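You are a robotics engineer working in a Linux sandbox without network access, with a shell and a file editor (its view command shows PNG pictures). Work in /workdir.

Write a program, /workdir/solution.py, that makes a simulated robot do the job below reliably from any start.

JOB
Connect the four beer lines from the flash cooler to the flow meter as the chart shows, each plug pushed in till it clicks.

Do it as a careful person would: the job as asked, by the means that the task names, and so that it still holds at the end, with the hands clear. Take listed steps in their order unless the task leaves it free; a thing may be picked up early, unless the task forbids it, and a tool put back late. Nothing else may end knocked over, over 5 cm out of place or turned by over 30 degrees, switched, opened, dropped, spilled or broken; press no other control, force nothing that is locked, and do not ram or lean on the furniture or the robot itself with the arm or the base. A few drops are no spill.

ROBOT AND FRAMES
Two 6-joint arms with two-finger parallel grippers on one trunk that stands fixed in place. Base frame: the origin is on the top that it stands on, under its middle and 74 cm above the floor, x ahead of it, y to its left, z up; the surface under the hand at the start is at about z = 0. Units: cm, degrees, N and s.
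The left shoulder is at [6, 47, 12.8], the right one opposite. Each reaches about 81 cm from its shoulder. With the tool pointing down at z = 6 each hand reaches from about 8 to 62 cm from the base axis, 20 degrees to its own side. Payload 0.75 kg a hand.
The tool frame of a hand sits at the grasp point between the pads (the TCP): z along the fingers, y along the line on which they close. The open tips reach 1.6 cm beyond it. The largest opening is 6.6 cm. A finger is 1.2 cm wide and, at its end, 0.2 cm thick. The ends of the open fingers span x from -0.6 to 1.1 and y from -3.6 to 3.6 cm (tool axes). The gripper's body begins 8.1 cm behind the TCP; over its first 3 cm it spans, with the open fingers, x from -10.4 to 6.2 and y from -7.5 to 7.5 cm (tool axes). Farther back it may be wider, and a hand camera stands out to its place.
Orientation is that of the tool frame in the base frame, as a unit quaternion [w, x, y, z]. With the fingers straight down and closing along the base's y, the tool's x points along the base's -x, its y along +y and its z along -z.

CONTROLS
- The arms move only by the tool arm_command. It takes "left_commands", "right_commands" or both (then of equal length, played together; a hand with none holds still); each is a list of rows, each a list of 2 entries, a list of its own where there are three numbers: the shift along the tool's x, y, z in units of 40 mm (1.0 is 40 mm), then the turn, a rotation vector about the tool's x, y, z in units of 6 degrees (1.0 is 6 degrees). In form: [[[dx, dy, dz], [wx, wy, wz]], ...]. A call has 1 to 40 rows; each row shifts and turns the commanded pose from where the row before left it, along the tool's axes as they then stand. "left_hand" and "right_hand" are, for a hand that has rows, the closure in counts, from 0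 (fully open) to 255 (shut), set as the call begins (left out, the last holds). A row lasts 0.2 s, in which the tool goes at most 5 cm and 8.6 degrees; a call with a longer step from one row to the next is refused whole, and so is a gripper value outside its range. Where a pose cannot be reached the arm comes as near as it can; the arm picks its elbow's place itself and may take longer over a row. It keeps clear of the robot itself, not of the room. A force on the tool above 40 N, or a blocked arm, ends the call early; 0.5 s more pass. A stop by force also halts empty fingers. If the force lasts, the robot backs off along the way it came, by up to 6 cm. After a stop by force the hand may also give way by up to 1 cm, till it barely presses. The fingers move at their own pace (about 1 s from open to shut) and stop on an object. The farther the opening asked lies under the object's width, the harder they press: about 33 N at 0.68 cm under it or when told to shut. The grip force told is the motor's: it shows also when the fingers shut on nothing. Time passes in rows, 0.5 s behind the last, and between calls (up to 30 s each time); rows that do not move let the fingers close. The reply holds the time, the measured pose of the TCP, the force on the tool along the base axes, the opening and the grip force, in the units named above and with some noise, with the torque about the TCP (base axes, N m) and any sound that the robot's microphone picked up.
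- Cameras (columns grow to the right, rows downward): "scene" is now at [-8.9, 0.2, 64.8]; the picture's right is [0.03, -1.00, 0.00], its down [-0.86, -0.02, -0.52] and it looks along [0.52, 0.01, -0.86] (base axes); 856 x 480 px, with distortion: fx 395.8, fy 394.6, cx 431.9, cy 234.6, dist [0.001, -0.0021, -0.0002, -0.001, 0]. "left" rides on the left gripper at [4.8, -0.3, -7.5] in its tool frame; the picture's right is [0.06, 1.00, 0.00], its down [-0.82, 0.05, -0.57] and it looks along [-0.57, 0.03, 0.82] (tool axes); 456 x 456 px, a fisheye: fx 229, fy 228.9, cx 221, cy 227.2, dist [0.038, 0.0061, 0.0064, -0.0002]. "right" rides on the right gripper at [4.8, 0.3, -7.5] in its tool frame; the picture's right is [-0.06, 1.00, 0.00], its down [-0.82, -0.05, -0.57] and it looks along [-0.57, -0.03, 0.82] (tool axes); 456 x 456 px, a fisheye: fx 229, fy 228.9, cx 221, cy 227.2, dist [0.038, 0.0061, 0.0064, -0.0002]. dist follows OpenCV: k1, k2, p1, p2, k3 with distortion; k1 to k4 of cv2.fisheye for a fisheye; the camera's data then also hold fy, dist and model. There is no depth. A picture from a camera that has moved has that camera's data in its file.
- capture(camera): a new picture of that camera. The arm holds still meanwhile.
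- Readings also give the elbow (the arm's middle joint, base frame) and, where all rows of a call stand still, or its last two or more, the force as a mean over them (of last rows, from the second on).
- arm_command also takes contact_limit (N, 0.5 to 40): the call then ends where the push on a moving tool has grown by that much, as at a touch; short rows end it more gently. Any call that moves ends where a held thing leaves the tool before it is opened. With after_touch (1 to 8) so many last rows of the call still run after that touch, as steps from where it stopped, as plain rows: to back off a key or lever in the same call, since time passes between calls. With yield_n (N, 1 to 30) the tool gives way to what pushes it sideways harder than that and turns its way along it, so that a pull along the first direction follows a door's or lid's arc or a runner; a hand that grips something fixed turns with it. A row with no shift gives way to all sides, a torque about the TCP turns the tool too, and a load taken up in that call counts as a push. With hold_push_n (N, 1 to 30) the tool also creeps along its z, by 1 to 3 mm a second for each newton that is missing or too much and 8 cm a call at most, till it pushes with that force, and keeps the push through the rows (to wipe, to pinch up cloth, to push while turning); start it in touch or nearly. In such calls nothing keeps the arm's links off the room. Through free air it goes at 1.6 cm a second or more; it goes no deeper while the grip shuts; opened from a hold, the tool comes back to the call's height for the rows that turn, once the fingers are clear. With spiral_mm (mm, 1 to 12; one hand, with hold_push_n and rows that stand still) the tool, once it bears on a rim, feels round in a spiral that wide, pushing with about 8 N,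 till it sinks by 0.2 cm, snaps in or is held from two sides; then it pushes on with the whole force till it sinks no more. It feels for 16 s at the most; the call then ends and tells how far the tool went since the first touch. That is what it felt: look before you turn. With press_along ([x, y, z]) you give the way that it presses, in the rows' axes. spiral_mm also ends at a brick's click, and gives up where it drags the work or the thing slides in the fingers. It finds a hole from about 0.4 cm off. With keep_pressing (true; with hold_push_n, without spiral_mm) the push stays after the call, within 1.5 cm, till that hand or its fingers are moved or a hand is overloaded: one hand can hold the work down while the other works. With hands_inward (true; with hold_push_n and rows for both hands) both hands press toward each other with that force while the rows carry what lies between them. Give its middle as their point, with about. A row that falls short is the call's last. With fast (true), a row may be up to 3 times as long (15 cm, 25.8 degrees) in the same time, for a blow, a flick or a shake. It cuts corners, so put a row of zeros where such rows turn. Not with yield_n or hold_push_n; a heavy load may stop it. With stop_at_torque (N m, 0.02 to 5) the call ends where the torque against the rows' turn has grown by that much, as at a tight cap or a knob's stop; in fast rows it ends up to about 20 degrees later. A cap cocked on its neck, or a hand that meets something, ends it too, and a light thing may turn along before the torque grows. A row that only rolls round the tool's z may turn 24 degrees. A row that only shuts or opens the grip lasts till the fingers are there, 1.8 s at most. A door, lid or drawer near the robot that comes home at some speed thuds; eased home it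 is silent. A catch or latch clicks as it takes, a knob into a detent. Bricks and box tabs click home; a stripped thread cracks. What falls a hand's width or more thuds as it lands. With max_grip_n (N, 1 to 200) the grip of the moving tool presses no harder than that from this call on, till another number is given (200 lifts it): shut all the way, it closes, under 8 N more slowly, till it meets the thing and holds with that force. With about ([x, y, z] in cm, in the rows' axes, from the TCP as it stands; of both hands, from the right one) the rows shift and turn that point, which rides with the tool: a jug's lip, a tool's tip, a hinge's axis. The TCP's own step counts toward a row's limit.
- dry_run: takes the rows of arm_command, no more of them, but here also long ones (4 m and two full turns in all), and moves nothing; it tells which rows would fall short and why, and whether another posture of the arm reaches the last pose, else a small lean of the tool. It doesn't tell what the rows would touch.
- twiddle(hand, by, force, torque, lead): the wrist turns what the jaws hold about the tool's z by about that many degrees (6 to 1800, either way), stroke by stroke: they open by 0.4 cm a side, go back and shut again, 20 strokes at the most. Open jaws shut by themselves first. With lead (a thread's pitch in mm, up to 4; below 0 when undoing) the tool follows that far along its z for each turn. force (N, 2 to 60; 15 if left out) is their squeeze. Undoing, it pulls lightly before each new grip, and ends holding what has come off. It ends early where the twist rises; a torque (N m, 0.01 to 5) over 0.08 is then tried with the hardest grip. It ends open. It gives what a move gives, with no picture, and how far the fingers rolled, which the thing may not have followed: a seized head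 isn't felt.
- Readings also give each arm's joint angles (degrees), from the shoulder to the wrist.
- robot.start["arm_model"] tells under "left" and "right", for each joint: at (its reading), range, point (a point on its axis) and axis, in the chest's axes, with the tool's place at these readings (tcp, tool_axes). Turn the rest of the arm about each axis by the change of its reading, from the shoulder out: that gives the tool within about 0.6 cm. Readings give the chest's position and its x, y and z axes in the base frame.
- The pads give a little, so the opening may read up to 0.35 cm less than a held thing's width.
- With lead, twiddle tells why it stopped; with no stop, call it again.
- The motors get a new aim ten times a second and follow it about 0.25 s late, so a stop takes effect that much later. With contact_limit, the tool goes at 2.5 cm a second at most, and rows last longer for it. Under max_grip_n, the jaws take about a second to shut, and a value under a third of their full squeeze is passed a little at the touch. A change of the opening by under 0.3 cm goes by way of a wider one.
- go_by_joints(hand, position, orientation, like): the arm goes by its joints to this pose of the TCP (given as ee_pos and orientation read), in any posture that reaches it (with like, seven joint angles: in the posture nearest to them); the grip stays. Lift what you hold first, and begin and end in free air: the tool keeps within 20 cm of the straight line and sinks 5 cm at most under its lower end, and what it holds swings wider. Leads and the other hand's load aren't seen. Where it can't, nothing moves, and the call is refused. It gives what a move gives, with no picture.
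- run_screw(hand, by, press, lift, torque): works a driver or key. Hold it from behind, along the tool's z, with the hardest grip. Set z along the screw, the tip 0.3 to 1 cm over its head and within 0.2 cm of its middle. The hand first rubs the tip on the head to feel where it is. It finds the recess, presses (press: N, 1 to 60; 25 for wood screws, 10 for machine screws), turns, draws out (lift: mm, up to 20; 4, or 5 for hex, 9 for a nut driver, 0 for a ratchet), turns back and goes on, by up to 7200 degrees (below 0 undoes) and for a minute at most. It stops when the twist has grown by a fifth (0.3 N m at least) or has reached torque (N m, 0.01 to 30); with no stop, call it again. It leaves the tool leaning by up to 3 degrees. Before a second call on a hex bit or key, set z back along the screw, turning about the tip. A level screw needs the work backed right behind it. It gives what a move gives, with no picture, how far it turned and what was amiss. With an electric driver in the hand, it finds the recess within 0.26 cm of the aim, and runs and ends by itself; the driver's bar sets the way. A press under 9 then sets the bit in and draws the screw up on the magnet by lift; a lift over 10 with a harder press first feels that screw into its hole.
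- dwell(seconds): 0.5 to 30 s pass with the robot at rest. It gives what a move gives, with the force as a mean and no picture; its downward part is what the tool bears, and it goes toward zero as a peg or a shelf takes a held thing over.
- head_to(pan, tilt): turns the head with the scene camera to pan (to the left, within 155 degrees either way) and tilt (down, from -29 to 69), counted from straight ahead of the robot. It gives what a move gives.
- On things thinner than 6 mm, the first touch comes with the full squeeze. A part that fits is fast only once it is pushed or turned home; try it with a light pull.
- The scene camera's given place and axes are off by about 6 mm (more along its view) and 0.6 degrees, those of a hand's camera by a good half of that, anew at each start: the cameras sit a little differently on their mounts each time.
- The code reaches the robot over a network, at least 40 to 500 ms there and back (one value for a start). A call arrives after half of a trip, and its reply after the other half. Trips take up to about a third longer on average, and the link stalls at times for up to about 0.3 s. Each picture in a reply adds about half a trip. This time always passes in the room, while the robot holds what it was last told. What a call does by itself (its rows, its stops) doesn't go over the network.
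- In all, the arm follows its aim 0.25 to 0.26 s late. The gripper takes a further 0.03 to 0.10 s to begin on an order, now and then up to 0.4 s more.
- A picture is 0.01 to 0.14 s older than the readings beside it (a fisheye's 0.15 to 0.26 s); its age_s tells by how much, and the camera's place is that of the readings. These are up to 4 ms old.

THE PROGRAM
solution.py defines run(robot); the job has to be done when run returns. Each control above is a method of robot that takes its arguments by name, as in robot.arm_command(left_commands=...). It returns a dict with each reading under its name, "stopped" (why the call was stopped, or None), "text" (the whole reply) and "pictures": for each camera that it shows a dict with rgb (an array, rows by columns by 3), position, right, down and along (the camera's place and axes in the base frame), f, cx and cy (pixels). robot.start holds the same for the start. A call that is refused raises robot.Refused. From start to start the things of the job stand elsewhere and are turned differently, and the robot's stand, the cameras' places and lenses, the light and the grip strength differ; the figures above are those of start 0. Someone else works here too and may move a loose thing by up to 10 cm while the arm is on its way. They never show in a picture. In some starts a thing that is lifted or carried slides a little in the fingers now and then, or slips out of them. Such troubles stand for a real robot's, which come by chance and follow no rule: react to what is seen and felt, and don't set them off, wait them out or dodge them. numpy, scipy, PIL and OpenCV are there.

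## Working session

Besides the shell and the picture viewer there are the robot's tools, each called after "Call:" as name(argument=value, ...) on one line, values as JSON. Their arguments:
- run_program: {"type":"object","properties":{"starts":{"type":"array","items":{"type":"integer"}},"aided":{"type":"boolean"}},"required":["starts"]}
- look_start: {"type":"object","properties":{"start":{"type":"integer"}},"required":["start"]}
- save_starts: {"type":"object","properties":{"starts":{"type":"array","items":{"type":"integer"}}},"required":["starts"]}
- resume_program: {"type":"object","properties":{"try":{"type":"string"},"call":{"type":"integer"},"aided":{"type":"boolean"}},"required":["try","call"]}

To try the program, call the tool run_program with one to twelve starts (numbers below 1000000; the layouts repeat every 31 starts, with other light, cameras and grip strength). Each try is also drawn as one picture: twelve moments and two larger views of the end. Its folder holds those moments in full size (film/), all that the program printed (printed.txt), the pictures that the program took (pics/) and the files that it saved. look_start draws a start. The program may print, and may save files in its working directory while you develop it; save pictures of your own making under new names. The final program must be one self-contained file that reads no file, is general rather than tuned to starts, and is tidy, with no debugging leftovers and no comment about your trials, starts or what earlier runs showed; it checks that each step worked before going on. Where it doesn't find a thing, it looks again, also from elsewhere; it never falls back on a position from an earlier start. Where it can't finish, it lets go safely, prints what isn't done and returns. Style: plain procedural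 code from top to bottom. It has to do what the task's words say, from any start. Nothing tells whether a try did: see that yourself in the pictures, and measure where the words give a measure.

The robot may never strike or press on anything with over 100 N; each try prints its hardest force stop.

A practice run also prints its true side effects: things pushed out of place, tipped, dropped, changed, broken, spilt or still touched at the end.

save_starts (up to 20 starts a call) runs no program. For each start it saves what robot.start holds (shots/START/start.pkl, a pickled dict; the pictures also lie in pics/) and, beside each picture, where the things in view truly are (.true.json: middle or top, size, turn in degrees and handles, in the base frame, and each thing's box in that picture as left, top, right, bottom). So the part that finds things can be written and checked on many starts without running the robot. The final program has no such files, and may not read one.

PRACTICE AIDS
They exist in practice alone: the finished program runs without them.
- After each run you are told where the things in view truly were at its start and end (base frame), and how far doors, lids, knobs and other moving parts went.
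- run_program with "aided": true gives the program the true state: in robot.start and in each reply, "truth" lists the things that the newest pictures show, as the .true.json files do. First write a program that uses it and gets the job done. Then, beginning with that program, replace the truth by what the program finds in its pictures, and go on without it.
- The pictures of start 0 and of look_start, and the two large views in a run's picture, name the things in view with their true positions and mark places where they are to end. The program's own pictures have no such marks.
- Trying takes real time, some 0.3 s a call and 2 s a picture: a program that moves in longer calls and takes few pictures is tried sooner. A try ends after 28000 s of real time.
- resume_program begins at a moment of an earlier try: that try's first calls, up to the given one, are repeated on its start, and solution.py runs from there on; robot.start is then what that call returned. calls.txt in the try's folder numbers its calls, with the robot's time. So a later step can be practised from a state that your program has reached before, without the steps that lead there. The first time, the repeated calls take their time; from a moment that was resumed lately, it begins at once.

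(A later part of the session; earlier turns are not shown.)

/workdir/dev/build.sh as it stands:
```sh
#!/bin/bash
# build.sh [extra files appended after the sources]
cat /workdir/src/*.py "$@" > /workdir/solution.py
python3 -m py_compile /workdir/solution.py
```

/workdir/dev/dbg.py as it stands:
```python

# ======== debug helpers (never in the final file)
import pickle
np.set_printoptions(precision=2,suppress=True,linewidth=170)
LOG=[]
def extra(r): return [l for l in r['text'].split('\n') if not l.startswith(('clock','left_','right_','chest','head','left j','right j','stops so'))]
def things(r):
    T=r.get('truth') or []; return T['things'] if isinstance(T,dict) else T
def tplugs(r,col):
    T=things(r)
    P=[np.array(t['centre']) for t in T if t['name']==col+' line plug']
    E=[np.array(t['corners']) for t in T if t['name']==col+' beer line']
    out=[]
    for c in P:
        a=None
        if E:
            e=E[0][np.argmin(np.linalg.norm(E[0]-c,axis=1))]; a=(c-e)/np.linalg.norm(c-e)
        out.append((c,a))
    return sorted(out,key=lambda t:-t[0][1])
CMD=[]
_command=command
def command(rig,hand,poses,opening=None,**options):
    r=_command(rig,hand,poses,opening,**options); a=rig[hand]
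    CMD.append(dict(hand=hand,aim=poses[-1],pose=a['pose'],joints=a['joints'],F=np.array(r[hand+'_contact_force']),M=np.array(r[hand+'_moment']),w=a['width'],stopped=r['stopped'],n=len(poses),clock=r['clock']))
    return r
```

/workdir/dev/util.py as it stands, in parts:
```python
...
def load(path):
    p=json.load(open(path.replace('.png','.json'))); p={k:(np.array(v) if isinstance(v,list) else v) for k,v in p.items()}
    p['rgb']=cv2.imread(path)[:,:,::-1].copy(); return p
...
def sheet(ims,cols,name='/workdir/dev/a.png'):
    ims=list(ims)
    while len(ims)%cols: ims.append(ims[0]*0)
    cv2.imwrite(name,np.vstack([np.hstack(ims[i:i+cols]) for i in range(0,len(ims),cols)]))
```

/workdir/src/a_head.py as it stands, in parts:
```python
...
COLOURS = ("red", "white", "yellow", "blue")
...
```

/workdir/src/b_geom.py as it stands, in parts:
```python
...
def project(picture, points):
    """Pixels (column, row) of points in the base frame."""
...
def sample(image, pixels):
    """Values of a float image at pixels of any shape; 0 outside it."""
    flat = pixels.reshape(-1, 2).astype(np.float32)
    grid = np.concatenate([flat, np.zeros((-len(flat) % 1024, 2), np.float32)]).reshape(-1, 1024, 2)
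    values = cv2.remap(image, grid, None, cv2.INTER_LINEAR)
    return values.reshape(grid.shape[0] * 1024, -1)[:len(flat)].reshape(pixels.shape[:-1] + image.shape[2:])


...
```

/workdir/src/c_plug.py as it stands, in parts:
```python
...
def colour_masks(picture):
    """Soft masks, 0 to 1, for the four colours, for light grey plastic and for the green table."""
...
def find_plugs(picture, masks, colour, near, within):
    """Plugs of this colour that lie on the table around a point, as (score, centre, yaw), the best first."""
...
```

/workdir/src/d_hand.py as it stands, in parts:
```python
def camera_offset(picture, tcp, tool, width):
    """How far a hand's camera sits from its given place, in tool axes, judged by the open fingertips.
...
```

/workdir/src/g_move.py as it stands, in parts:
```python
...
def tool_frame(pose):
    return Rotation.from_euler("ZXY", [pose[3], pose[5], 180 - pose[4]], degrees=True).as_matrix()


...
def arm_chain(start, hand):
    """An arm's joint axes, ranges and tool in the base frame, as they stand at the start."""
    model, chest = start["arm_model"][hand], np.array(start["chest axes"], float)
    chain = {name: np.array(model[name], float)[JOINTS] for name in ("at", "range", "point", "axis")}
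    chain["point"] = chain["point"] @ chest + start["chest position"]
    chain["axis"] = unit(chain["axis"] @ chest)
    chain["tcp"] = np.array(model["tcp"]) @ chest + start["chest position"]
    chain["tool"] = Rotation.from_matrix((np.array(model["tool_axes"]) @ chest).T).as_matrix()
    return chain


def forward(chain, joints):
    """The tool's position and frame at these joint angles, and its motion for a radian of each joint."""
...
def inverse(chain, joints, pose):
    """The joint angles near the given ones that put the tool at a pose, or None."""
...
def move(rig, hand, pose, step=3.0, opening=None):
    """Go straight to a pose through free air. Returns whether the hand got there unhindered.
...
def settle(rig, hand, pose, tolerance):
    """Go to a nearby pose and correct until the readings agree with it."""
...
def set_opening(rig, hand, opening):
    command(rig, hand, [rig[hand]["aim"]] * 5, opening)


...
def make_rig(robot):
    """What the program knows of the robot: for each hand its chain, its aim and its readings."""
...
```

View /workdir/runs/011_start0/film.png

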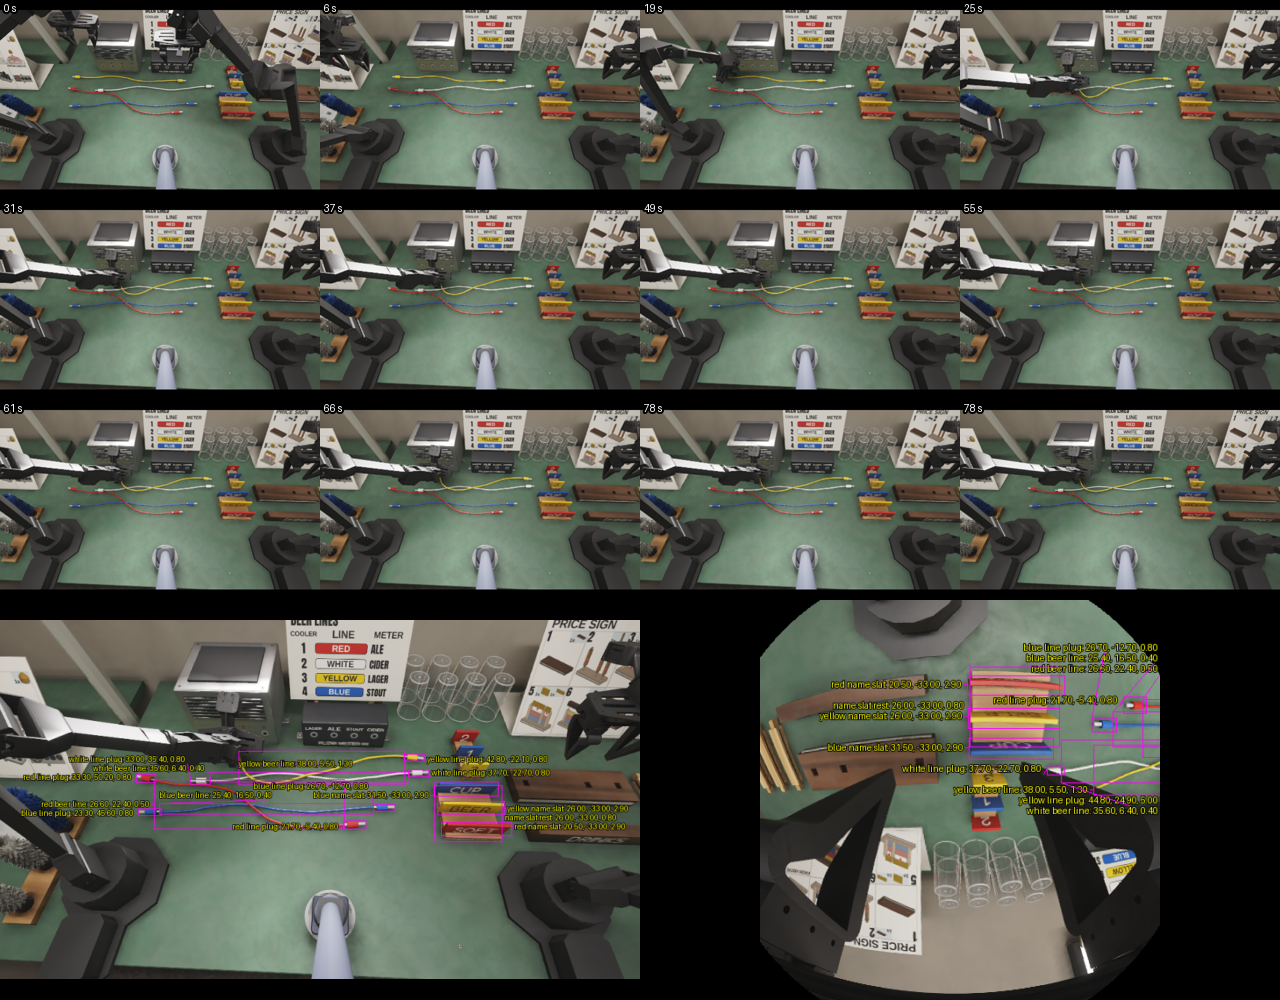

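```bash
cd /workdir; head -12 runs/011_start0/printed.txt | cut -c1-200; python3 - <<'EOF'
import pickle
L=pickle.load(open('/workdir/runs/008_start0/log.pkl','rb'))
r=[l[1] for l in L if l[0]=='l'][10]; print(r.keys()); print(r['text'])
r=[l[1] for l in L if l[0]=='cap'][10]; print(r.keys()); print(r['text']); print(r['truth'])
EOF
```

```text
   plug [37.6 24.4  7.3] [1.   0.04 0.  ]
   plug [40.8 24.6  5. ] [1.   0.04 0.04]
   plug [42.3 24.9  4.8] [1.   0.04 0.04]
   plug [43.3 24.7  5. ] [1.   0.04 0.  ]
push pose [41.54 26.59  5.87  4.34 43.72  0.97] aim-pose [ 0.24  0.18  0.04 -0.04 -0.03  0.04] w 1.47 ([-0.4, 0.7, -1.7], [0.02, -0.05, 0.03], [])
push pose [41.78 26.54  5.98  4.05 43.87  0.84] aim-pose [ 0.4   0.23 -0.07  0.25 -0.17  0.18] w 1.47 ([-3.0, 1.5, -0.4], [0.02, -0.03, 0.03], [])
push pose [42.14 26.6   6.05  4.05 43.87  0.84] aim-pose [ 0.44  0.17 -0.14  0.25 -0.17  0.18] w 1.47 ([-2.4, 3.3, 0.4], [0.0, -0.05, 0.02], [])
push pose [42.5  26.6   5.88  4.15 43.5   0.81] aim-pose [0.48 0.17 0.03 0.15 0.19 0.2 ] w 1.47 ([-4.0, 1.5, -1.0], [0.0, 0.06, 0.0], [])
push pose [42.75 26.57  5.84  4.19 43.51  0.92] aim-pose [0.63 0.2  0.07 0.1  0.18 0.1 ] w 1.47 ([-7.8, 4.1, 1.9], [0.0, -0.06, 0.14], [])
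   plug [44.5 24.7  5. ] [1.   0.04 0.  ]
F10 pose [43.01 26.67  5.97  3.81 43.98  1.18] aim-pose [0.7  0.43 0.55 0.72 1.01 0.16] w 1.47 ([-3.9, 0.9, -2.9], [-0.04, 0.22, 0.03], [])
   plug [44.7 24.7  5.1] [1. 0. 0.]
dict_keys(['stopped', 'text', 'clock', 'left_ee_pos', 'left_orientation', 'left_contact_force', 'left_moment', 'left_width', 'left_grasp_force', 'left_joint angles', 'left_elbow', 'right_ee_pos', 'right_orientation', 'right_contact_force', 'right_moment', 'right_width', 'right_grasp_force', 'right_joint angles', 'right_elbow', "left joints allow a turn about the tool's z of", 'chest position', 'chest axes', 'head pan, tilt', 'truth', 'pictures'])
clock: 61.6
left_ee_pos: [42.51, 26.53, 5.09]
left_orientation: [0.358, 0.012, 0.934, 0.0]
left_contact_force: [-11.0, 2.8, 2.7]
left_moment: [0.01, 0.02, 0.06]
left_width: 1.48
left_grasp_force: 32.6
left_joint angles: [41.2, 8.1, 0.0, 128.3, -71.6, 27.3, 101.2]
left_elbow: [13.72, 40.35, 41.68]
right_ee_pos: [24.81, -40.3, 29.72]
right_orientation: [-0.002, 0.001, 1.0, 0.008]
right_contact_force: [0.0, 0.8, 0.6]
right_moment: [-0.03, -0.01, -0.05]
right_width: 6.58
right_grasp_force: 0.2
right_joint angles: [18.7, -28.4, 0.0, 103.6, 0.9, 104.7, 19.0]
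right_elbow: [-2.4, -49.85, 42.02]
left joints allow a turn about the tool's z of: [270.0, -70.0]
chest position: [0.01, -0.01, 12.8]
chest axes: [[1.0, 0.0, 0.0], [0.0, 1.0, 0.0], [0.0, 0.0, 1.0]]
head pan, tilt: [10.1, 55.0]
dict_keys(['stopped', 'text', 'taken', 'truth', 'pictures'])
taken
[{'name': 'yellow beer line', 'centre': [38.3, 5.6, 1.4], 'corners': [[33.1, 22.2, 2.7], [42.9, -19.1, 0.8], [42.9, -19.1, 0.8], [41.4, 24.7, 4.5]], 'top_z': 4.6}, {'name': 'yellow line plug', 'centre': [43.8, 24.6, 4.3], 'size': [1.6, 1.6, 5.3], 'yaw': 156.0, 'tilt': 86, 'foot_top_z': [3.3, 5.3]}, {'name': 'yellow line plug', 'centre': [42.1, -21.4, 0.8], 'size': [1.6, 1.6, 5.3], 'yaw': 163.0, 'tilt': 90, 'foot_top_z': [0.0, 1.6]}, {'name': 'red beer line', 'centre': [26.6, 22.4, 0.5], 'corners': [[21.4, -2.9, 0.8], [21.4, -2.9, 0.8], [32.8, 47.8, 0.8], [32.8, 47.8, 0.8]], 'top_z': 0.9}, {'name': 'red line plug', 'centre': [33.3, 50.2, 0.8], 'size': [1.6, 1.6, 5.3], 'yaw': -176.0, 'tilt': 90, 'foot_top_z': [0.0, 1.6]}, {'name': 'red line plug', 'centre': [21.7, -5.4, 0.8], 'size': [1.6, 1.6, 5.3], 'yaw': -177.0, 'tilt': 90, 'foot_top_z': [0.0, 1.6]}, {'name': 'blue beer line', 'centre': [25.4, 16.5, 0.4], 'corners': [[23.4, 43.1, 0.8], [26.5, -10.3, 0.8], [26.5, -10.3, 0.8], [23.4, 43.1, 0.8]], 'top_z': 0.8}, {'name': 'blue line plug', 'centre': [23.3, 45.6, 0.8], 'size': [1.6, 1.6, 5.3], 'yaw': 24.0, 'tilt': 90, 'foot_top_z': [0.0, 1.6]}, {'name': 'blue line plug', 'centre': [26.7, -12.7, 0.8], 'size': [1.6, 1.6, 5.3], 'yaw': 31.0, 'tilt': 90, 'foot_top_z': [0.0, 1.6]}, {'name': 'white beer line', 'centre': [35.6, 6.4, 0.4], 'corners': [[33.2, 33.0, 0.8], [37.5, -20.3, 0.8], [37.5, -20.3, 0.8], [33.2, 33.0, 0.8]], 'top_z': 0.8}, {'name': 'white line plug', 'centre': [33.0, 35.4, 0.8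], 'size': [1.6, 1.6, 5.3], 'yaw': 35.0, 'tilt': 90, 'foot_top_z': [0.0, 1.6]}, {'name': 'white line plug', 'centre': [37.7, -22.7, 0.8], 'size': [1.6, 1.6, 5.3], 'yaw': 8.0, 'tilt': 90, 'foot_top_z': [0.0, 1.6]}, {'name': 'yellow name slat', 'centre': [26.0, -33.0, 2.9], 'size': [14.1, 0.8, 4.6], 'yaw': -90.0, 'tilt': 0, 'foot_top_z': [0.6, 5.2]}, {'name': 'red name slat', 'centre': [20.5, -33.0, 2.9], 'size': [14.1, 0.8, 4.6], 'yaw': -90.0, 'tilt': 0, 'foot_top_z': [0.6, 5.2]}, {'name': 'blue name slat', 'centre': [31.5, -33.0, 2.9], 'size': [14.1, 0.8, 4.6], 'yaw': -90.0, 'tilt': 0, 'foot_top_z': [0.6, 5.2]}, {'name': 'name slat rest', 'centre': [26.0, -33.0, 0.8], 'size': [12.9, 14.4, 1.6], 'yaw': -90.0, 'tilt': 0, 'foot_top_z': [0.0, 1.6]}]
```

```bash
cd /workdir; tail -36 runs/011_start0/calls.txt | tr '\n' ';'; python3 - <<'EOF'
import pickle,json
s=pickle.load(open('/workdir/shots/0/start.pkl','rb'))
print(type(s['arm_model']['left']['at']))
open('/workdir/dev/model0.py','w').write('MODEL0='+repr(json.loads(json.dumps(s['arm_model'],default=lambda a:a.tolist())))+'\n')
EOF
cat > dev/x11.py <<'EOF'
def run(robot):
    print(robot.start.keys())
    if 'arm_model' not in robot.start: robot.start['arm_model']=MODEL0
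    rig=make_rig(robot); h='left'; arm=rig[h]
    def st(tag,r=None):
        print(tag,'pose',arm['pose'],'aim-pose',arm['aim']-arm['pose'],'w',arm['width'], '' if r is None else (r[h+'_contact_force'],r[h+'_moment'],extra(r)))
    def where():
        r=robot.capture(camera=h); c,a=tplugs(r,'yellow')[0]; print('   plug',c,a); LOG.append((dict(arm),r)); return c,a
    L=[[0.1,-0.05,0.09,-0.2,0.25,0.09]]
    arm['aim']=arm['pose']+L[0]
    set_opening(rig,h,4.5); where()
    move(rig,h,arm['pose']+[-4,0,4,0,0,0],opening=6.6); where()
    move(rig,h,np.array([39,33,10,-20,43,0.])); where()
    move(rig,h,np.array([40,33,7,-60,50,0.])); where()
    move(rig,h,np.array([39.5,31,6,-70,55,0.])); where()
    pickle.dump((LOG,CMD),open('log.pkl','wb'))
EOF
dev/build.sh dev/model0.py dev/dbg.py dev/x11.py
```

```text
24 45.0 s arm_command;25 46.5 s arm_command;26 48.0 s arm_command;27 48.3 s capture;28 49.3 s arm_command;29 50.3 s arm_command;30 51.2 s arm_command;31 52.1 s arm_command;32 53.1 s arm_command;33 53.3 s capture;34 55.0 s arm_command;35 55.3 s capture;36 56.9 s arm_command;37 57.1 s capture;38 58.8 s arm_command;39 59.0 s capture;40 60.7 s arm_command;41 60.9 s capture;42 62.5 s arm_command;43 62.8 s capture;44 64.4 s arm_command;45 64.7 s capture;46 66.3 s arm_command;47 66.5 s capture;48 68.2 s arm_command;49 68.4 s capture;50 70.0 s arm_command;51 70.3 s capture;52 72.0 s arm_command;53 72.2 s capture;54 73.9 s arm_command;55 74.1 s capture;56 75.8 s arm_command;57 76.0 s capture;58 77.7 s arm_command;59 77.9 s capture;<class 'list'>
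```

Call:
resume_program(try="011_start0", call=50, aided=true)

```text
start 0: the program ran to its end; ended at 81 s after 10 calls; force stops 0; side effects: none; picture: runs/012_start0/film.png
truly, at the start (base frame, cm): yellow beer line middle [41.5, 21.5, 0.4]; yellow line plug middle [41.6, 50.6, 0.8], turned 12.0 degrees; yellow line plug middle [41.0, -7.7, 0.8], turned 10.0 degrees; red beer line middle [26.6, 22.4, 0.5]; red line plug middle [33.3, 50.2, 0.8], turned -176.0 degrees; red line plug middle [21.7, -5.4, 0.8], turned -177.0 degrees; blue beer line middle [25.4, 16.5, 0.4]; blue line plug middle [23.3, 45.6, 0.8], turned 24.0 degrees; blue line plug middle [26.7, -12.7, 0.8], turned 31.0 degrees; white beer line middle [35.6, 6.4, 0.4]; white line plug middle [33.0, 35.4, 0.8], turned 32.0 degrees; white line plug middle [37.7, -22.7, 0.8], turned 23.0 degrees; yellow name slat middle [26.0, -33.0, 2.9], turned -90.0 degrees; blue name slat middle [31.5, -33.0, 2.9], turned -90.0 degrees; red name slat middle [20.5, -33.0, 2.9], turned -90.0 degrees; name slat rest middle [26.0, -33.0, 0.8], turned -90.0 degrees
truly, at the end (base frame, cm): yellow beer line middle [38.2, 5.1, 1.4]; yellow line plug middle [45.1, 24.8, 5.0], turned 95.0 degrees; yellow line plug middle [42.9, -22.4, 0.8], turned -174.0 degrees; red beer line middle [26.6, 22.4, 0.5]; red line plug middle [33.3, 50.2, 0.8], turned -176.0 degrees; red line plug middle [21.7, -5.4, 0.8], turned -177.0 degrees; blue beer line middle [25.4, 16.5, 0.4]; blue line plug middle [23.3, 45.6, 0.8], turned 24.0 degrees; blue line plug middle [26.7, -12.7, 0.8], turned 31.0 degrees; white beer line middle [35.6, 6.4, 0.4]; white line plug middle [33.0, 35.4, 0.8], turned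 25.0 degrees; white line plug middle [37.7, -22.7, 0.8], turned 11.0 degrees; yellow name slat middle [26.0, -33.0, 2.9], turned -90.0 degrees; red name slat middle [20.5, -33.0, 2.9], turned -90.0 degrees; blue name slat middle [31.5, -33.0, 2.9], turned -90.0 degrees; name slat rest middle [26.0, -33.0, 0.8], turned -90.0 degrees
dict_keys(['stopped', 'text', 'clock', 'left_ee_pos', 'left_orientation', 'left_contact_force', 'left_mean force', 'left_moment', 'left_width', 'left_grasp_force', 'left_joint angles', 'left_elbow', 'right_ee_pos', 'right_orientation', 'right_contact_force', 'right_mean force', 'right_moment', 'right_width', 'right_grasp_force', 'right_joint angles', 'right_elbow', "left joints allow a turn about the tool's z of", 'chest position', 'chest axes', 'head pan, tilt', 'truth', 'pictures', 'arm_model'])
   plug [45.1 24.8  5. ] [ 1.    0.   -0.04]
   plug [45.1 24.8  5. ] [ 1.    0.   -0.04]
   plug [45.1 24.8  5. ] [ 1.    0.   -0.04]
   plug [45.1 24.8  5. ] [ 1.    0.   -0.04]
   plug [45.1 24.8  5. ] [ 1.    0.   -0.04]
```

```bash
cd /workdir; ls runs/012_start0/pics | grep png | tr '\n' ' '; python3 - <<'EOF'
exec(open('dev/util.py').read())
L,C=pickle.load(open('runs/012_start0/log.pkl','rb'))
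ims=[]
for a,r in L[1:]:
    p=r['pictures']['left']; im=p['rgb'][::-1,::-1,::-1][110:330,110:380]
    ims.append(cv2.resize(im,None,fx=2.3,fy=2.3,interpolation=cv2.INTER_CUBIC))
sheet(ims,2)
EOF
```

```text
065_left.png 067_left.png 069_left.png 072_left.png 074_left.png 
```

View /workdir/dev/a.png

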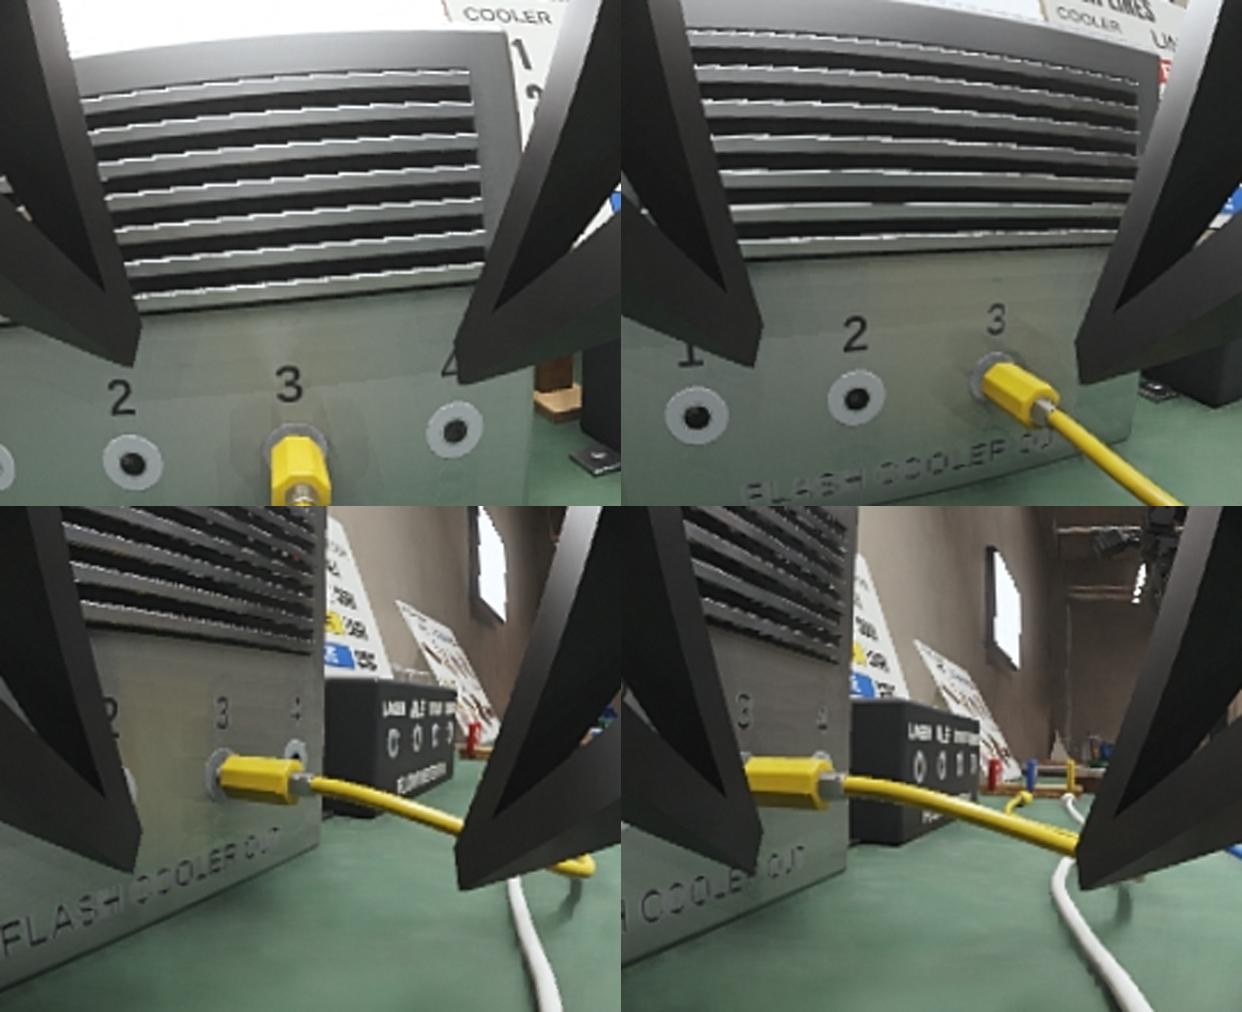

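```bash
cd /workdir; cat > dev/x12.py <<'EOF'
def run(robot):
    rig=make_rig(robot); h='left'; arm=rig[h]
    def st(tag,r=None):
        print(tag,'pose',arm['pose'],'aim-pose',(arm['aim']-arm['pose'])[:3],'w',arm['width'], '' if r is None else (r[h+'_contact_force'],extra(r)))
    def where():
        r=robot.capture(camera=h); c,a=tplugs(r,'yellow')[0]; print('   plug',c,a); LOG.append((dict(arm),r)); return c,a
    L=[[0.1,-0.05,0.09,-0.2,0.25,0.09]]
    arm['aim']=arm['pose']+L[0]
    set_opening(rig,h,3.5)
    settle(rig,h,np.array([40.6,26.6,5.8,4,43,1.]),0.1); set_opening(rig,h,1.15); st('behind'); where()
    for i in range(11):
        r=command(rig,h,[arm['aim']+[0.35,0.05,0.1,0,0.2,0]]); st('push',r)
        if i>3: where()
        if r['stopped']: break
    pickle.dump((LOG,CMD),open('log.pkl','wb'))
EOF
dev/build.sh dev/dbg.py dev/x12.py
```

```text
(no output)
```

Call:
resume_program(try="011_start0", call=50, aided=true)

```text
start 0: the program ran to its end; ended at 95 s after 27 calls; force stops 0; side effects: yellow line a is still touched; picture: runs/013_start0/film.png
truly, at the start (base frame, cm): yellow beer line middle [41.5, 21.5, 0.4]; yellow line plug middle [41.6, 50.6, 0.8], turned 12.0 degrees; yellow line plug middle [41.0, -7.7, 0.8], turned 10.0 degrees; red beer line middle [26.6, 22.4, 0.5]; red line plug middle [33.3, 50.2, 0.8], turned -176.0 degrees; red line plug middle [21.7, -5.4, 0.8], turned -177.0 degrees; blue beer line middle [25.4, 16.5, 0.4]; blue line plug middle [23.3, 45.6, 0.8], turned 24.0 degrees; blue line plug middle [26.7, -12.7, 0.8], turned 31.0 degrees; white beer line middle [35.6, 6.4, 0.4]; white line plug middle [33.0, 35.4, 0.8], turned 32.0 degrees; white line plug middle [37.7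, -22.7, 0.8], turned 23.0 degrees; yellow name slat middle [26.0, -33.0, 2.9], turned -90.0 degrees; blue name slat middle [31.5, -33.0, 2.9], turned -90.0 degrees; red name slat middle [20.5, -33.0, 2.9], turned -90.0 degrees; name slat rest middle [26.0, -33.0, 0.8], turned -90.0 degrees
truly, at the end (base frame, cm): yellow beer line middle [38.2, 5.1, 1.1]; yellow line plug middle [45.3, 24.7, 4.8], turned 47.0 degrees; yellow line plug middle [42.9, -22.4, 0.8], turned 177.0 degrees; red beer line middle [26.6, 22.4, 0.5]; red line plug middle [33.3, 50.2, 0.8], turned -176.0 degrees; red line plug middle [21.7, -5.4, 0.8], turned -177.0 degrees; blue beer line middle [25.4, 16.5, 0.4]; blue line plug middle [23.3, 45.6, 0.8], turned 24.0 degrees; blue line plug middle [26.7, -12.7, 0.8], turned 31.0 degrees; white beer line middle [35.6, 6.4, 0.4]; white line plug middle [33.0, 35.4, 0.8], turned 25.0 degrees; white line plug middle [37.7, -22.7, 0.8], turned 11.0 degrees; yellow name slat middle [26.0, -33.0, 2.9], turned -90.0 degrees; red name slat middle [20.5, -33.0, 2.9], turned -90.0 degrees; blue name slat middle [31.5, -33.0, 2.9], turned -90.0 degrees; name slat rest middle [26.0, -33.0, 0.8], turned -90.0 degrees
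behind pose [40.74 26.61  5.87  4.47 43.25  0.7 ] aim-pose [ 0.22  0.06 -0.1 ] w 1.14 
   plug [45.1 24.8  5. ] [ 1.    0.   -0.04]
push pose [41.01 26.72  5.94  4.64 43.24  0.5 ] aim-pose [ 0.3  -0.   -0.07] w 1.14 ([-1.8, 1.1, 0.1], [])
push pose [41.35 26.74  6.05  4.57 43.25  0.65] aim-pose [ 0.31  0.03 -0.08] w 1.14 ([-2.8, 2.1, -1.1], [])
push pose [41.62 26.79  6.22  4.3  43.87  0.86] aim-pose [ 0.39  0.03 -0.15] w 1.14 ([-2.0, 2.2, 1.5], [])
push pose [42.03 26.87  6.23  4.47 43.86  0.67] aim-pose [ 0.33 -0.   -0.06] w 1.14 ([-3.5, 1.6, 0.4], [])
push pose [42.33 26.91  6.32  4.62 43.97  0.73] aim-pose [ 0.38  0.01 -0.05] w 1.14 ([-1.9, 0.9, -0.3], [])
   plug [45.1 24.8  5. ] [ 1.    0.   -0.04]
push pose [42.65 26.81  6.47  4.32 44.12  0.6 ] aim-pose [ 0.41  0.16 -0.1 ] w 1.14 ([-4.1, 0.5, 0.7], [])
   plug [45.1 24.8  5. ] [1. 0. 0.]
push pose [42.81 26.74  6.46  4.39 44.32  0.44] aim-pose [0.6  0.28 0.01] w 1.15 ([-5.1, 0.7, 1.0], [])
   plug [45.1 24.8  5. ] [1.   0.   0.04]
push pose [42.88 26.71  6.42  4.17 44.22  0.53] aim-pose [0.88 0.36 0.15] w 1.18 ([-8.0, 3.2, 1.3], [])
   plug [45.1 24.8  4.9] [1. 0. 0.]
push pose [42.9  26.63  6.36  3.96 43.97  0.63] aim-pose [1.21 0.49 0.31] w 1.19 ([-13.9, 3.6, 2.4], [])
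   plug [45.1 24.7  4.9] [1.   0.   0.04]
push pose [42.95 26.52  6.26  3.85 43.71  0.68] aim-pose [1.51 0.65 0.51] w 1.25 ([-20.8, 5.9, 5.2], [])
   plug [45.2 24.7  4.9] [1.   0.04 0.08]
push pose [43.03 26.55  6.17  3.94 43.61  0.89] aim-pose [1.78 0.67 0.7 ] w 1.22 ([-26.5, 7.8, 7.9], [])
   plug [45.2 24.7  4.8] [1.   0.   0.08]
```

```bash
cd /workdir; tail -3 runs/013_start0/calls.txt; cat > dev/x13.py <<'EOF'
def run(robot):
    rig=make_rig(robot); h='left'; arm=rig[h]
    def st(tag,r=None):
        print(tag,'pose',arm['pose'],'aim-pose',(arm['aim']-arm['pose'])[:3],'w',arm['width'], '' if r is None else (r[h+'_contact_force'],extra(r)))
    def where():
        r=robot.capture(camera=h); c,a=tplugs(r,'yellow')[0]; print('   plug',c,a); LOG.append((dict(arm),r)); return c,a
    arm['aim']=arm['pose']+[1.78,.67,.7,0,1,0]
    r=robot.dwell(seconds=2); print(r['text']); where()
    for i in range(4):
        r=command(rig,h,[arm['aim']+[0.25,0.12,0.25,0,0.2,0]]); st('push',r)
        where()
        if r['stopped']: break
    pickle.dump((LOG,CMD),open('log.pkl','wb'))
EOF
dev/build.sh dev/dbg.py dev/x13.py
```

```text
75 93.7 s capture
76 94.7 s arm_command
77 95.0 s capture
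```

Call:
resume_program(try="013_start0", call=76, aided=true)

```text
start 0: the program ran to its end; ended at 103 s after 10 calls; force stops 0; side effects: yellow line a is still touched; picture: runs/014_start0/film.png
truly, at the start (base frame, cm): yellow beer line middle [41.5, 21.5, 0.4]; yellow line plug middle [41.6, 50.6, 0.8], turned 12.0 degrees; yellow line plug middle [41.0, -7.7, 0.8], turned 10.0 degrees; red beer line middle [26.6, 22.4, 0.5]; red line plug middle [33.3, 50.2, 0.8], turned -176.0 degrees; red line plug middle [21.7, -5.4, 0.8], turned -177.0 degrees; blue beer line middle [25.4, 16.5, 0.4]; blue line plug middle [23.3, 45.6, 0.8], turned 24.0 degrees; blue line plug middle [26.7, -12.7, 0.8], turned 31.0 degrees; white beer line middle [35.6, 6.4, 0.4]; white line plug middle [33.0, 35.4, 0.8], turned 32.0 degrees; white line plug middle [37.7, -22.7, 0.8], turned 23.0 degrees; yellow name slat middle [26.0, -33.0, 2.9], turned -90.0 degrees; blue name slat middle [31.5, -33.0, 2.9], turned -90.0 degrees; red name slat middle [20.5, -33.0, 2.9], turned -90.0 degrees; name slat rest middle [26.0, -33.0, 0.8], turned -90.0 degrees
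truly, at the end (base frame, cm): yellow beer line middle [38.3, 5.1, 1.3]; yellow line plug middle [45.6, 24.7, 4.9], turned 72.0 degrees; yellow line plug middle [42.9, -22.4, 0.8], turned 177.0 degrees; red beer line middle [26.6, 22.4, 0.5]; red line plug middle [33.3, 50.2, 0.8], turned -176.0 degrees; red line plug middle [21.7, -5.4, 0.8], turned -177.0 degrees; blue beer line middle [25.4, 16.5, 0.4]; blue line plug middle [23.3, 45.6, 0.8], turned 24.0 degrees; blue line plug middle [26.7, -12.7, 0.8], turned 31.0 degrees; white beer line middle [35.6, 6.4, 0.4]; white line plug middle [33.0, 35.4, 0.8], turned 25.0 degrees; white line plug middle [37.7, -22.7, 0.8], turned 11.0 degrees; yellow name slat middle [26.0, -33.0, 2.9], turned -90.0 degrees; red name slat middle [20.5, -33.0, 2.9], turned -90.0 degrees; blue name slat middle [31.5, -33.0, 2.9], turned -90.0 degrees; name slat rest middle [26.0, -33.0, 0.8], turned -90.0 degrees
clock: 97.3
left_ee_pos: [43.2, 26.56, 6.26]
left_orientation: [0.373, -0.029, 0.927, 0.021]
left_contact_force: [-22.1, 7.1, 6.9]
left_mean force: [-24.11, 7.33, 7.47]
left_moment: [0.07, 0.27, 0.15]
left_width: 1.27
left_grasp_force: 3.2
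left_joint angles: [42.8, 8.6, 0.0, 125.6, -69.6, 33.2, 102.9]
left_elbow: [13.73, 39.91, 41.91]
right_ee_pos: [23.58, -42.43, 27.57]
right_orientation: [-0.003, -0.002, 1.0, 0.011]
right_contact_force: [-0.2, -0.1, -0.3]
right_mean force: [0.04, 0.17, 0.1]
right_moment: [-0.02, 0.01, 0.01]
right_width: 6.58
right_grasp_force: 0.0
right_joint angles: [13.2, -32.5, 0.0, 110.5, 1.3, 102.1, 13.2]
right_elbow: [-4.6, -49.45, 41.32]
chest position: [0.01, -0.01, 12.8]
chest axes: [[1.0, 0.0, 0.0001], [0.0, 1.0, 0.0], [-0.0001, 0.0, 1.0]]
head pan, tilt: [1.6, 58.8]
   plug [45.4 24.7  4.9] [1.   0.   0.08]
push pose [43.44 26.58  6.36  3.73 43.97  0.97] aim-pose [1.6  0.72 0.78] w 1.26 ([-20.1, 5.8, 4.2], ['heard: snap'])
   plug [45.6 24.7  4.9] [1.   0.   0.04]
push pose [43.45 26.57  6.35  3.56 43.87  1.16] aim-pose [1.84 0.85 1.04] w 1.27 ([-23.3, 6.4, 4.3], [])
   plug [45.6 24.7  4.9] [1.   0.   0.04]
push pose [43.46 26.56  6.36  3.38 43.73  1.36] aim-pose [2.08 0.98 1.28] w 1.27 ([-26.4, 5.7, 3.1], [])
   plug [45.6 24.7  4.9] [1.   0.   0.04]
push pose [43.48 26.55  6.37  3.07 43.51  1.49] aim-pose [2.31 1.11 1.52] w 1.28 ([-30.2, 5.8, 6.5], [])
   plug [45.6 24.7  4.9] [1. 0. 0.]
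```

```bash
cd /workdir; cat > dev/t4.py <<'EOF'
exec(open('dev/util.py').read())
start=pickle.load(open('shots/0/start.pkl','rb')); ch=arm_chain(start,'left')
D=[];T=[]
for run in ('011','013'):
  L,C=pickle.load(open(f'runs/{run}_start0/log.pkl','rb'))
  for c in C:
    if c['hand']!='left' or c['stopped']: continue
    q=c['joints']; qa=inverse(ch,q,c['aim'])
    J=forward(ch,q)[2]; tau=-(J[:3].T@c['F']/100+J[3:].T/20@c['M'])
    D.append(qa-q);T.append(tau)
    if abs(c['F'][0])>5: print(run,qa-q,tau,c['F'])
D=np.radians(D);T=np.array(T)
for j in range(6):
    A=np.c_[D[:,j],np.ones(len(D))]; k=np.linalg.lstsq(A,T[:,j],rcond=None)[0]; print(j,k,np.std(A@k-T[:,j]),np.corrcoef(D[:,j],T[:,j])[0,1])
EOF
python3 dev/t4.py
```

```text
011 [-0.91  0.45 -0.74 -0.15 -0.33 -0.68] [ 0.05  0.23 -2.41 -0.64 -0.81 -0.11] [-7.8  4.1  1.9]
011 [-1.58 -0.26 -0.91 -1.28  0.41  0.18] [-1.09 -2.23 -3.07 -0.93  0.38 -0.03] [-5.9  0.3 -4.4]
011 [-2.3  -0.26 -1.37 -2.37  0.83  0.25] [-2.04 -2.67 -6.02 -1.88  0.18 -0.16] [-15.4   2.6  -3.9]
011 [-3.02 -0.46 -1.53 -2.75  0.37  0.2 ] [-3.56 -3.02 -7.37 -2.24  0.59 -0.04] [-21.    1.9  -4.1]
011 [-3.25 -0.38 -2.04 -2.88  1.19 -0.28] [-3.88 -3.34 -9.53 -2.82  0.36 -0.09] [-27.4   4.3  -3.9]
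011 [-3.74 -0.63 -2.08 -3.18  1.2   0.11] [ -4.24  -4.45 -10.2   -3.09   0.83  -0.16] [-27.7   3.4  -6.8]
011 [-4.18 -0.74 -2.31 -3.49  1.43 -0.03] [ -5.03  -5.62 -10.12  -3.11   1.69  -0.14] [-26.2   0.6 -10.1]
011 [-2.28 -0.18 -1.5  -2.5   1.28 -0.17] [-3.21 -3.12 -6.91 -2.14  0.78 -0.14] [-19.3   1.4  -4.9]
011 [ 0.61  0.    0.35  0.07 -0.22  0.09] [ 1.17 -0.39  1.27  0.33 -0.16 -0.13] [ 6.2 -0.6 -2.2]
011 [ 1.24  0.2   0.63  0.65 -0.24 -0.05] [ 1.62  0.97  2.41  0.71 -0.52 -0.08] [7.4 0.  1. ]
011 [ 1.3   0.18  0.75  0.91 -0.52 -0.37] [ 1.37  2.37  3.09  0.93 -0.74 -0.  ] [6.  0.1 4.8]
013 [-0.83  0.57 -0.74 -0.11  0.02 -0.68] [-0.74  0.15 -1.17 -0.35 -0.1  -0.02] [-5.1  0.7  1. ]
013 [-1.14  0.66 -1.05 -0.39  0.04 -0.57] [-0.37 -0.03 -2.48 -0.75 -0.47 -0.09] [-8.   3.2  1.3]
013 [-1.52  0.74 -1.3  -1.03  0.02 -0.17] [-1.38  0.06 -3.83 -1.11 -0.58 -0.06] [-13.9   3.6   2.4]
013 [-1.92  0.69 -1.46 -1.65 -0.04  0.07] [-1.97  0.69 -5.39 -1.5  -1.01 -0.02] [-20.8   5.9   5.2]
013 [-2.26  0.65 -1.72 -1.95 -0.32  0.03] [-2.46  1.34 -6.6  -1.85 -1.31 -0.01] [-26.5   7.8   7.9]
0 [63.34  0.17] 0.4561345576596465 0.9354017949073973
1 [84.51 -0.59] 1.11950531363519 0.5280167613708374
2 [212.14   0.05] 1.086622695479131 0.9253142750581292
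3 [47.79 -0.06] 0.2776217598952586 0.9452458441039349
4 [36.8  -0.07] 0.4082925346759706 0.5513960603794879
5 [ 0.66 -0.03] 0.04860314904991742 0.09495371519542817
```

```bash
cd /workdir; cat > dev/t5.py <<'EOF'
exec(open('dev/util.py').read())
start=pickle.load(open('shots/0/start.pkl','rb')); ch=arm_chain(start,'left')
L,C=pickle.load(open(f'runs/011_start0/log.pkl','rb'))
prev=None
for c in C[:32]:
    if c['hand']!='left': continue
    q=c['joints']; qa=inverse(ch,q,c['aim'])
    if prev is not None: print(c['n'],'moved',q-prev,'lag',qa-q,c['pose'][:3])
    prev=q
EOF
python3 dev/t5.py; cat dev/lag.py | head -40
```

```text
16 moved [ 11.41  42.23   1.11 -41.48 -23.4  116.03] lag [-0.02 -0.01 -0.03 -0.12  0.05  0.91] [40.69 49.24 11.7 ]
5 moved [  0.03   8.98   4.79  -2.66 -10.46  10.82] lag [ 0.5   0.38  1.1  -0.22 -0.28  0.12] [40.76 49.19  3.92]
19 moved [ 0.08  3.15  0.99 -1.54 -3.4   2.96] lag [ 0.14  2.51  0.54 -0.63 -1.53  2.04] [40.83 49.15  1.53]
1 moved [ 0.02 -0.03  0.02  0.16  0.39 -0.46] lag [-0.02 -0.56 -0.11  0.05  0.08 -0.06] [40.69 49.19  1.58]
5 moved [-0.   -0.01 -0.06  0.15  0.52 -0.18] lag [-0.01 -0.54 -0.06 -0.1  -0.43  0.12] [40.57 49.25  1.67]
5 moved [-0.05 -9.12 -2.77  3.    9.1  -8.85] lag [ 0.45 -0.84 -0.7   0.2  -0.17 -0.27] [40.3  49.36  8.6 ]
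19 moved [ 35.44 -13.69  20.29 -22.1  -34.95 -20.83] lag [-0.16 -0.23 -0.05  0.74 -0.88 -1.33] [35.83 26.24  8.06]
8 moved [-5.5   6.47 -2.26 -7.14 -5.79  3.79] lag [-0.31  0.46 -0.54  0.13  0.47  0.29] [39.04 26.33  5.7 ]
2 moved [ 0.02  0.01 -0.22  0.37  0.85 -0.09] lag [-0.32 -0.54 -0.32  0.   -0.13  0.36] [39.13 26.52  5.83]
5 moved [-2.51  1.61 -2.16  0.35 -1.47 -2.81] lag [-0.09  0.34 -0.43 -0.56  0.04  0.56] [40.69 26.68  5.69]
2 moved [ 0.04 -0.07  0.12 -0.55  0.43  1.01] lag [ 0.41 -0.59  0.45 -0.01 -0.15  0.15] [40.73 26.82  5.78]
4 moved [ 0.2  -0.22 -0.25  0.51 -0.66 -0.4 ] lag [ 0.21 -0.38 -0.29 -0.28  0.28 -0.04] [40.68 26.37  5.94]
5 moved [ 0.04  0.14  0.32 -0.59  0.84  0.64] lag [-0.37  0.49  0.38  0.06 -0.33 -0.08] [40.64 26.76  5.82]
4 moved [-0.08  0.14 -0.39  0.62 -0.64 -0.97] lag [-0.29  0.35 -0.23 -0.32  0.07  0.3 ] [40.71 26.46  5.8 ]
2 moved [-0.12 -0.06  0.7  -1.41  0.07  1.45] lag [-0.17 -0.58  0.08  0.85  0.24 -0.56] [40.65 26.79  5.67]
4 moved [-1.21  0.82 -2.03  1.17 -0.53 -2.19] lag [-0.2   0.67 -0.46 -0.1  -0.02 -0.26] [41.72 26.58  5.97]
4 moved [ 0.01  0.25  0.08  0.12  0.16 -0.31] lag [ 0.33  0.41  0.46 -0.45  0.06  0.64] [41.65 26.69  5.75]
5 moved [ 0.11 -0.04 -0.26 -0.58 -0.04  0.44] lag [ 0.22 -0.55 -0.28  0.14 -0.14  0.2 ] [41.81 26.46  5.99]
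4 moved [ 0.03 -0.05  0.3   0.38 -0.11 -0.32] lag [-0.35 -0.49  0.42 -0.02 -0.03 -0.06] [41.61 26.55  5.81]
4 moved [-0.25  0.01 -0.11 -0.59  0.04  0.74] lag [-0.11 -0.49 -0.47  0.34  0.17 -0.22] [41.83 26.64  5.94]
4 moved [ 0.13 -0.05  0.03  0.84  0.3  -0.75] lag [ 0.3  -0.44  0.5  -0.27 -0.14 -0.06] [41.67 26.71  5.87]
1 moved [ 0.31 -0.02  0.02  0.17  0.17 -0.29] lag [-0.56  0.   -0.13  0.02 -0.33 -0.55] [41.54 26.59  5.87]
1 moved [-0.32  0.04 -0.26 -0.2  -0.38 -0.31] lag [-0.76  0.39 -0.48  0.31 -0.23 -0.79] [41.78 26.54  5.98]
1 moved [-0.54  0.21 -0.5   0.21 -0.26 -0.72] lag [-0.72  0.6  -0.61  0.21 -0.23 -0.63] [42.14 26.6   6.05]
1 moved [-0.56  0.62 -0.68  0.57 -0.39 -0.82] lag [-0.66  0.41 -0.56 -0.22 -0.1  -0.4 ] [42.5  26.6   5.88]
1 moved [-0.23  0.4  -0.48  0.08 -0.02 -0.32] lag [-0.91  0.45 -0.74 -0.15 -0.33 -0.68] [42.75 26.57  5.84]
4 moved [-0.33  0.01 -0.05 -0.94 -0.16  0.07] lag [-0.84 -0.13 -0.63 -0.67  0.52 -0.03] [43.01 26.67  5.97]
4 moved [-0.17  0.07 -0.11 -1.1   0.17 -0.12] lag [-1.58 -0.26 -0.91 -1.28  0.41  0.18] [43.27 26.75  6.13]
4 moved [-0.02  0.01  0.02 -0.78 -0.02 -0.17] lag [-2.3  -0.26 -1.37 -2.37  0.83  0.25] [43.37 26.73  6.21]
4 moved [ 0.23  0.17 -0.1  -0.99  0.67 -0.1 ] lag [-3.02 -0.46 -1.53 -2.75  0.37  0.2 ] [43.48 26.73  6.32]
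import sys; sys.path.insert(0,'dev')
import kin, pickle, numpy as np, cv2
from xlib import pose
np.set_printoptions(precision=2,suppress=True,linewidth=160)
W=220; img=np.full((4*W,6*W,3),255,np.uint8); row=0
for run in ('009_start2','009_start6'):
    M,L=pickle.load(open(f'runs/{run}/log.pkl','rb')); kin.M=M
    for h in ('left','right'):
        Q=[];C=[];A=[]
        for tag,r,cmd in L:
            p,R=pose(r,h)
            if cmd[h][0][2]>13 : continue
            q0=np.array(r[h+'_joint angles'])[kin.J]
            q,_=kin.ik(h,p,R,q0); c,_=kin.ik(h,*cmd[h],q0); Q.append(q);C.append(c);A.append(q-q0)
        Q=np.array(Q);C=np.array(C); lag=C-Q; dq=np.diff(Q,axis=0); lag=lag[1:]
        print(run,h,'model err',np.array(A).mean(0),np.array(A).std(0))
        for sg in (1,-1):
            print('  ',sg,np.array([lag[sg*dq[:,j]>0.4,j].mean() for j in range(6)]),np.array([lag[sg*dq[:,j]>0.4,j].std() for j in range(6)]))
        for j in range(6):
            ox,oy=j*W+W//2,row*W+W//2
            cv2.line(img,(ox-W//2+5,oy),(ox+W//2-5,oy),(200,200,200)); cv2.line(img,(ox,oy-W//2+5),(ox,oy+W//2-5),(200,200,200))
            for a,b in zip(dq[:,j],lag[:,j]): cv2.circle(img,(int(ox+np.clip(a,-3,3)*33),int(oy-np.clip(b,-1.5,1.5)*66)),2,(200,0,0),-1)
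        row+=1
cv2.imwrite('dev/a.png',img)
```

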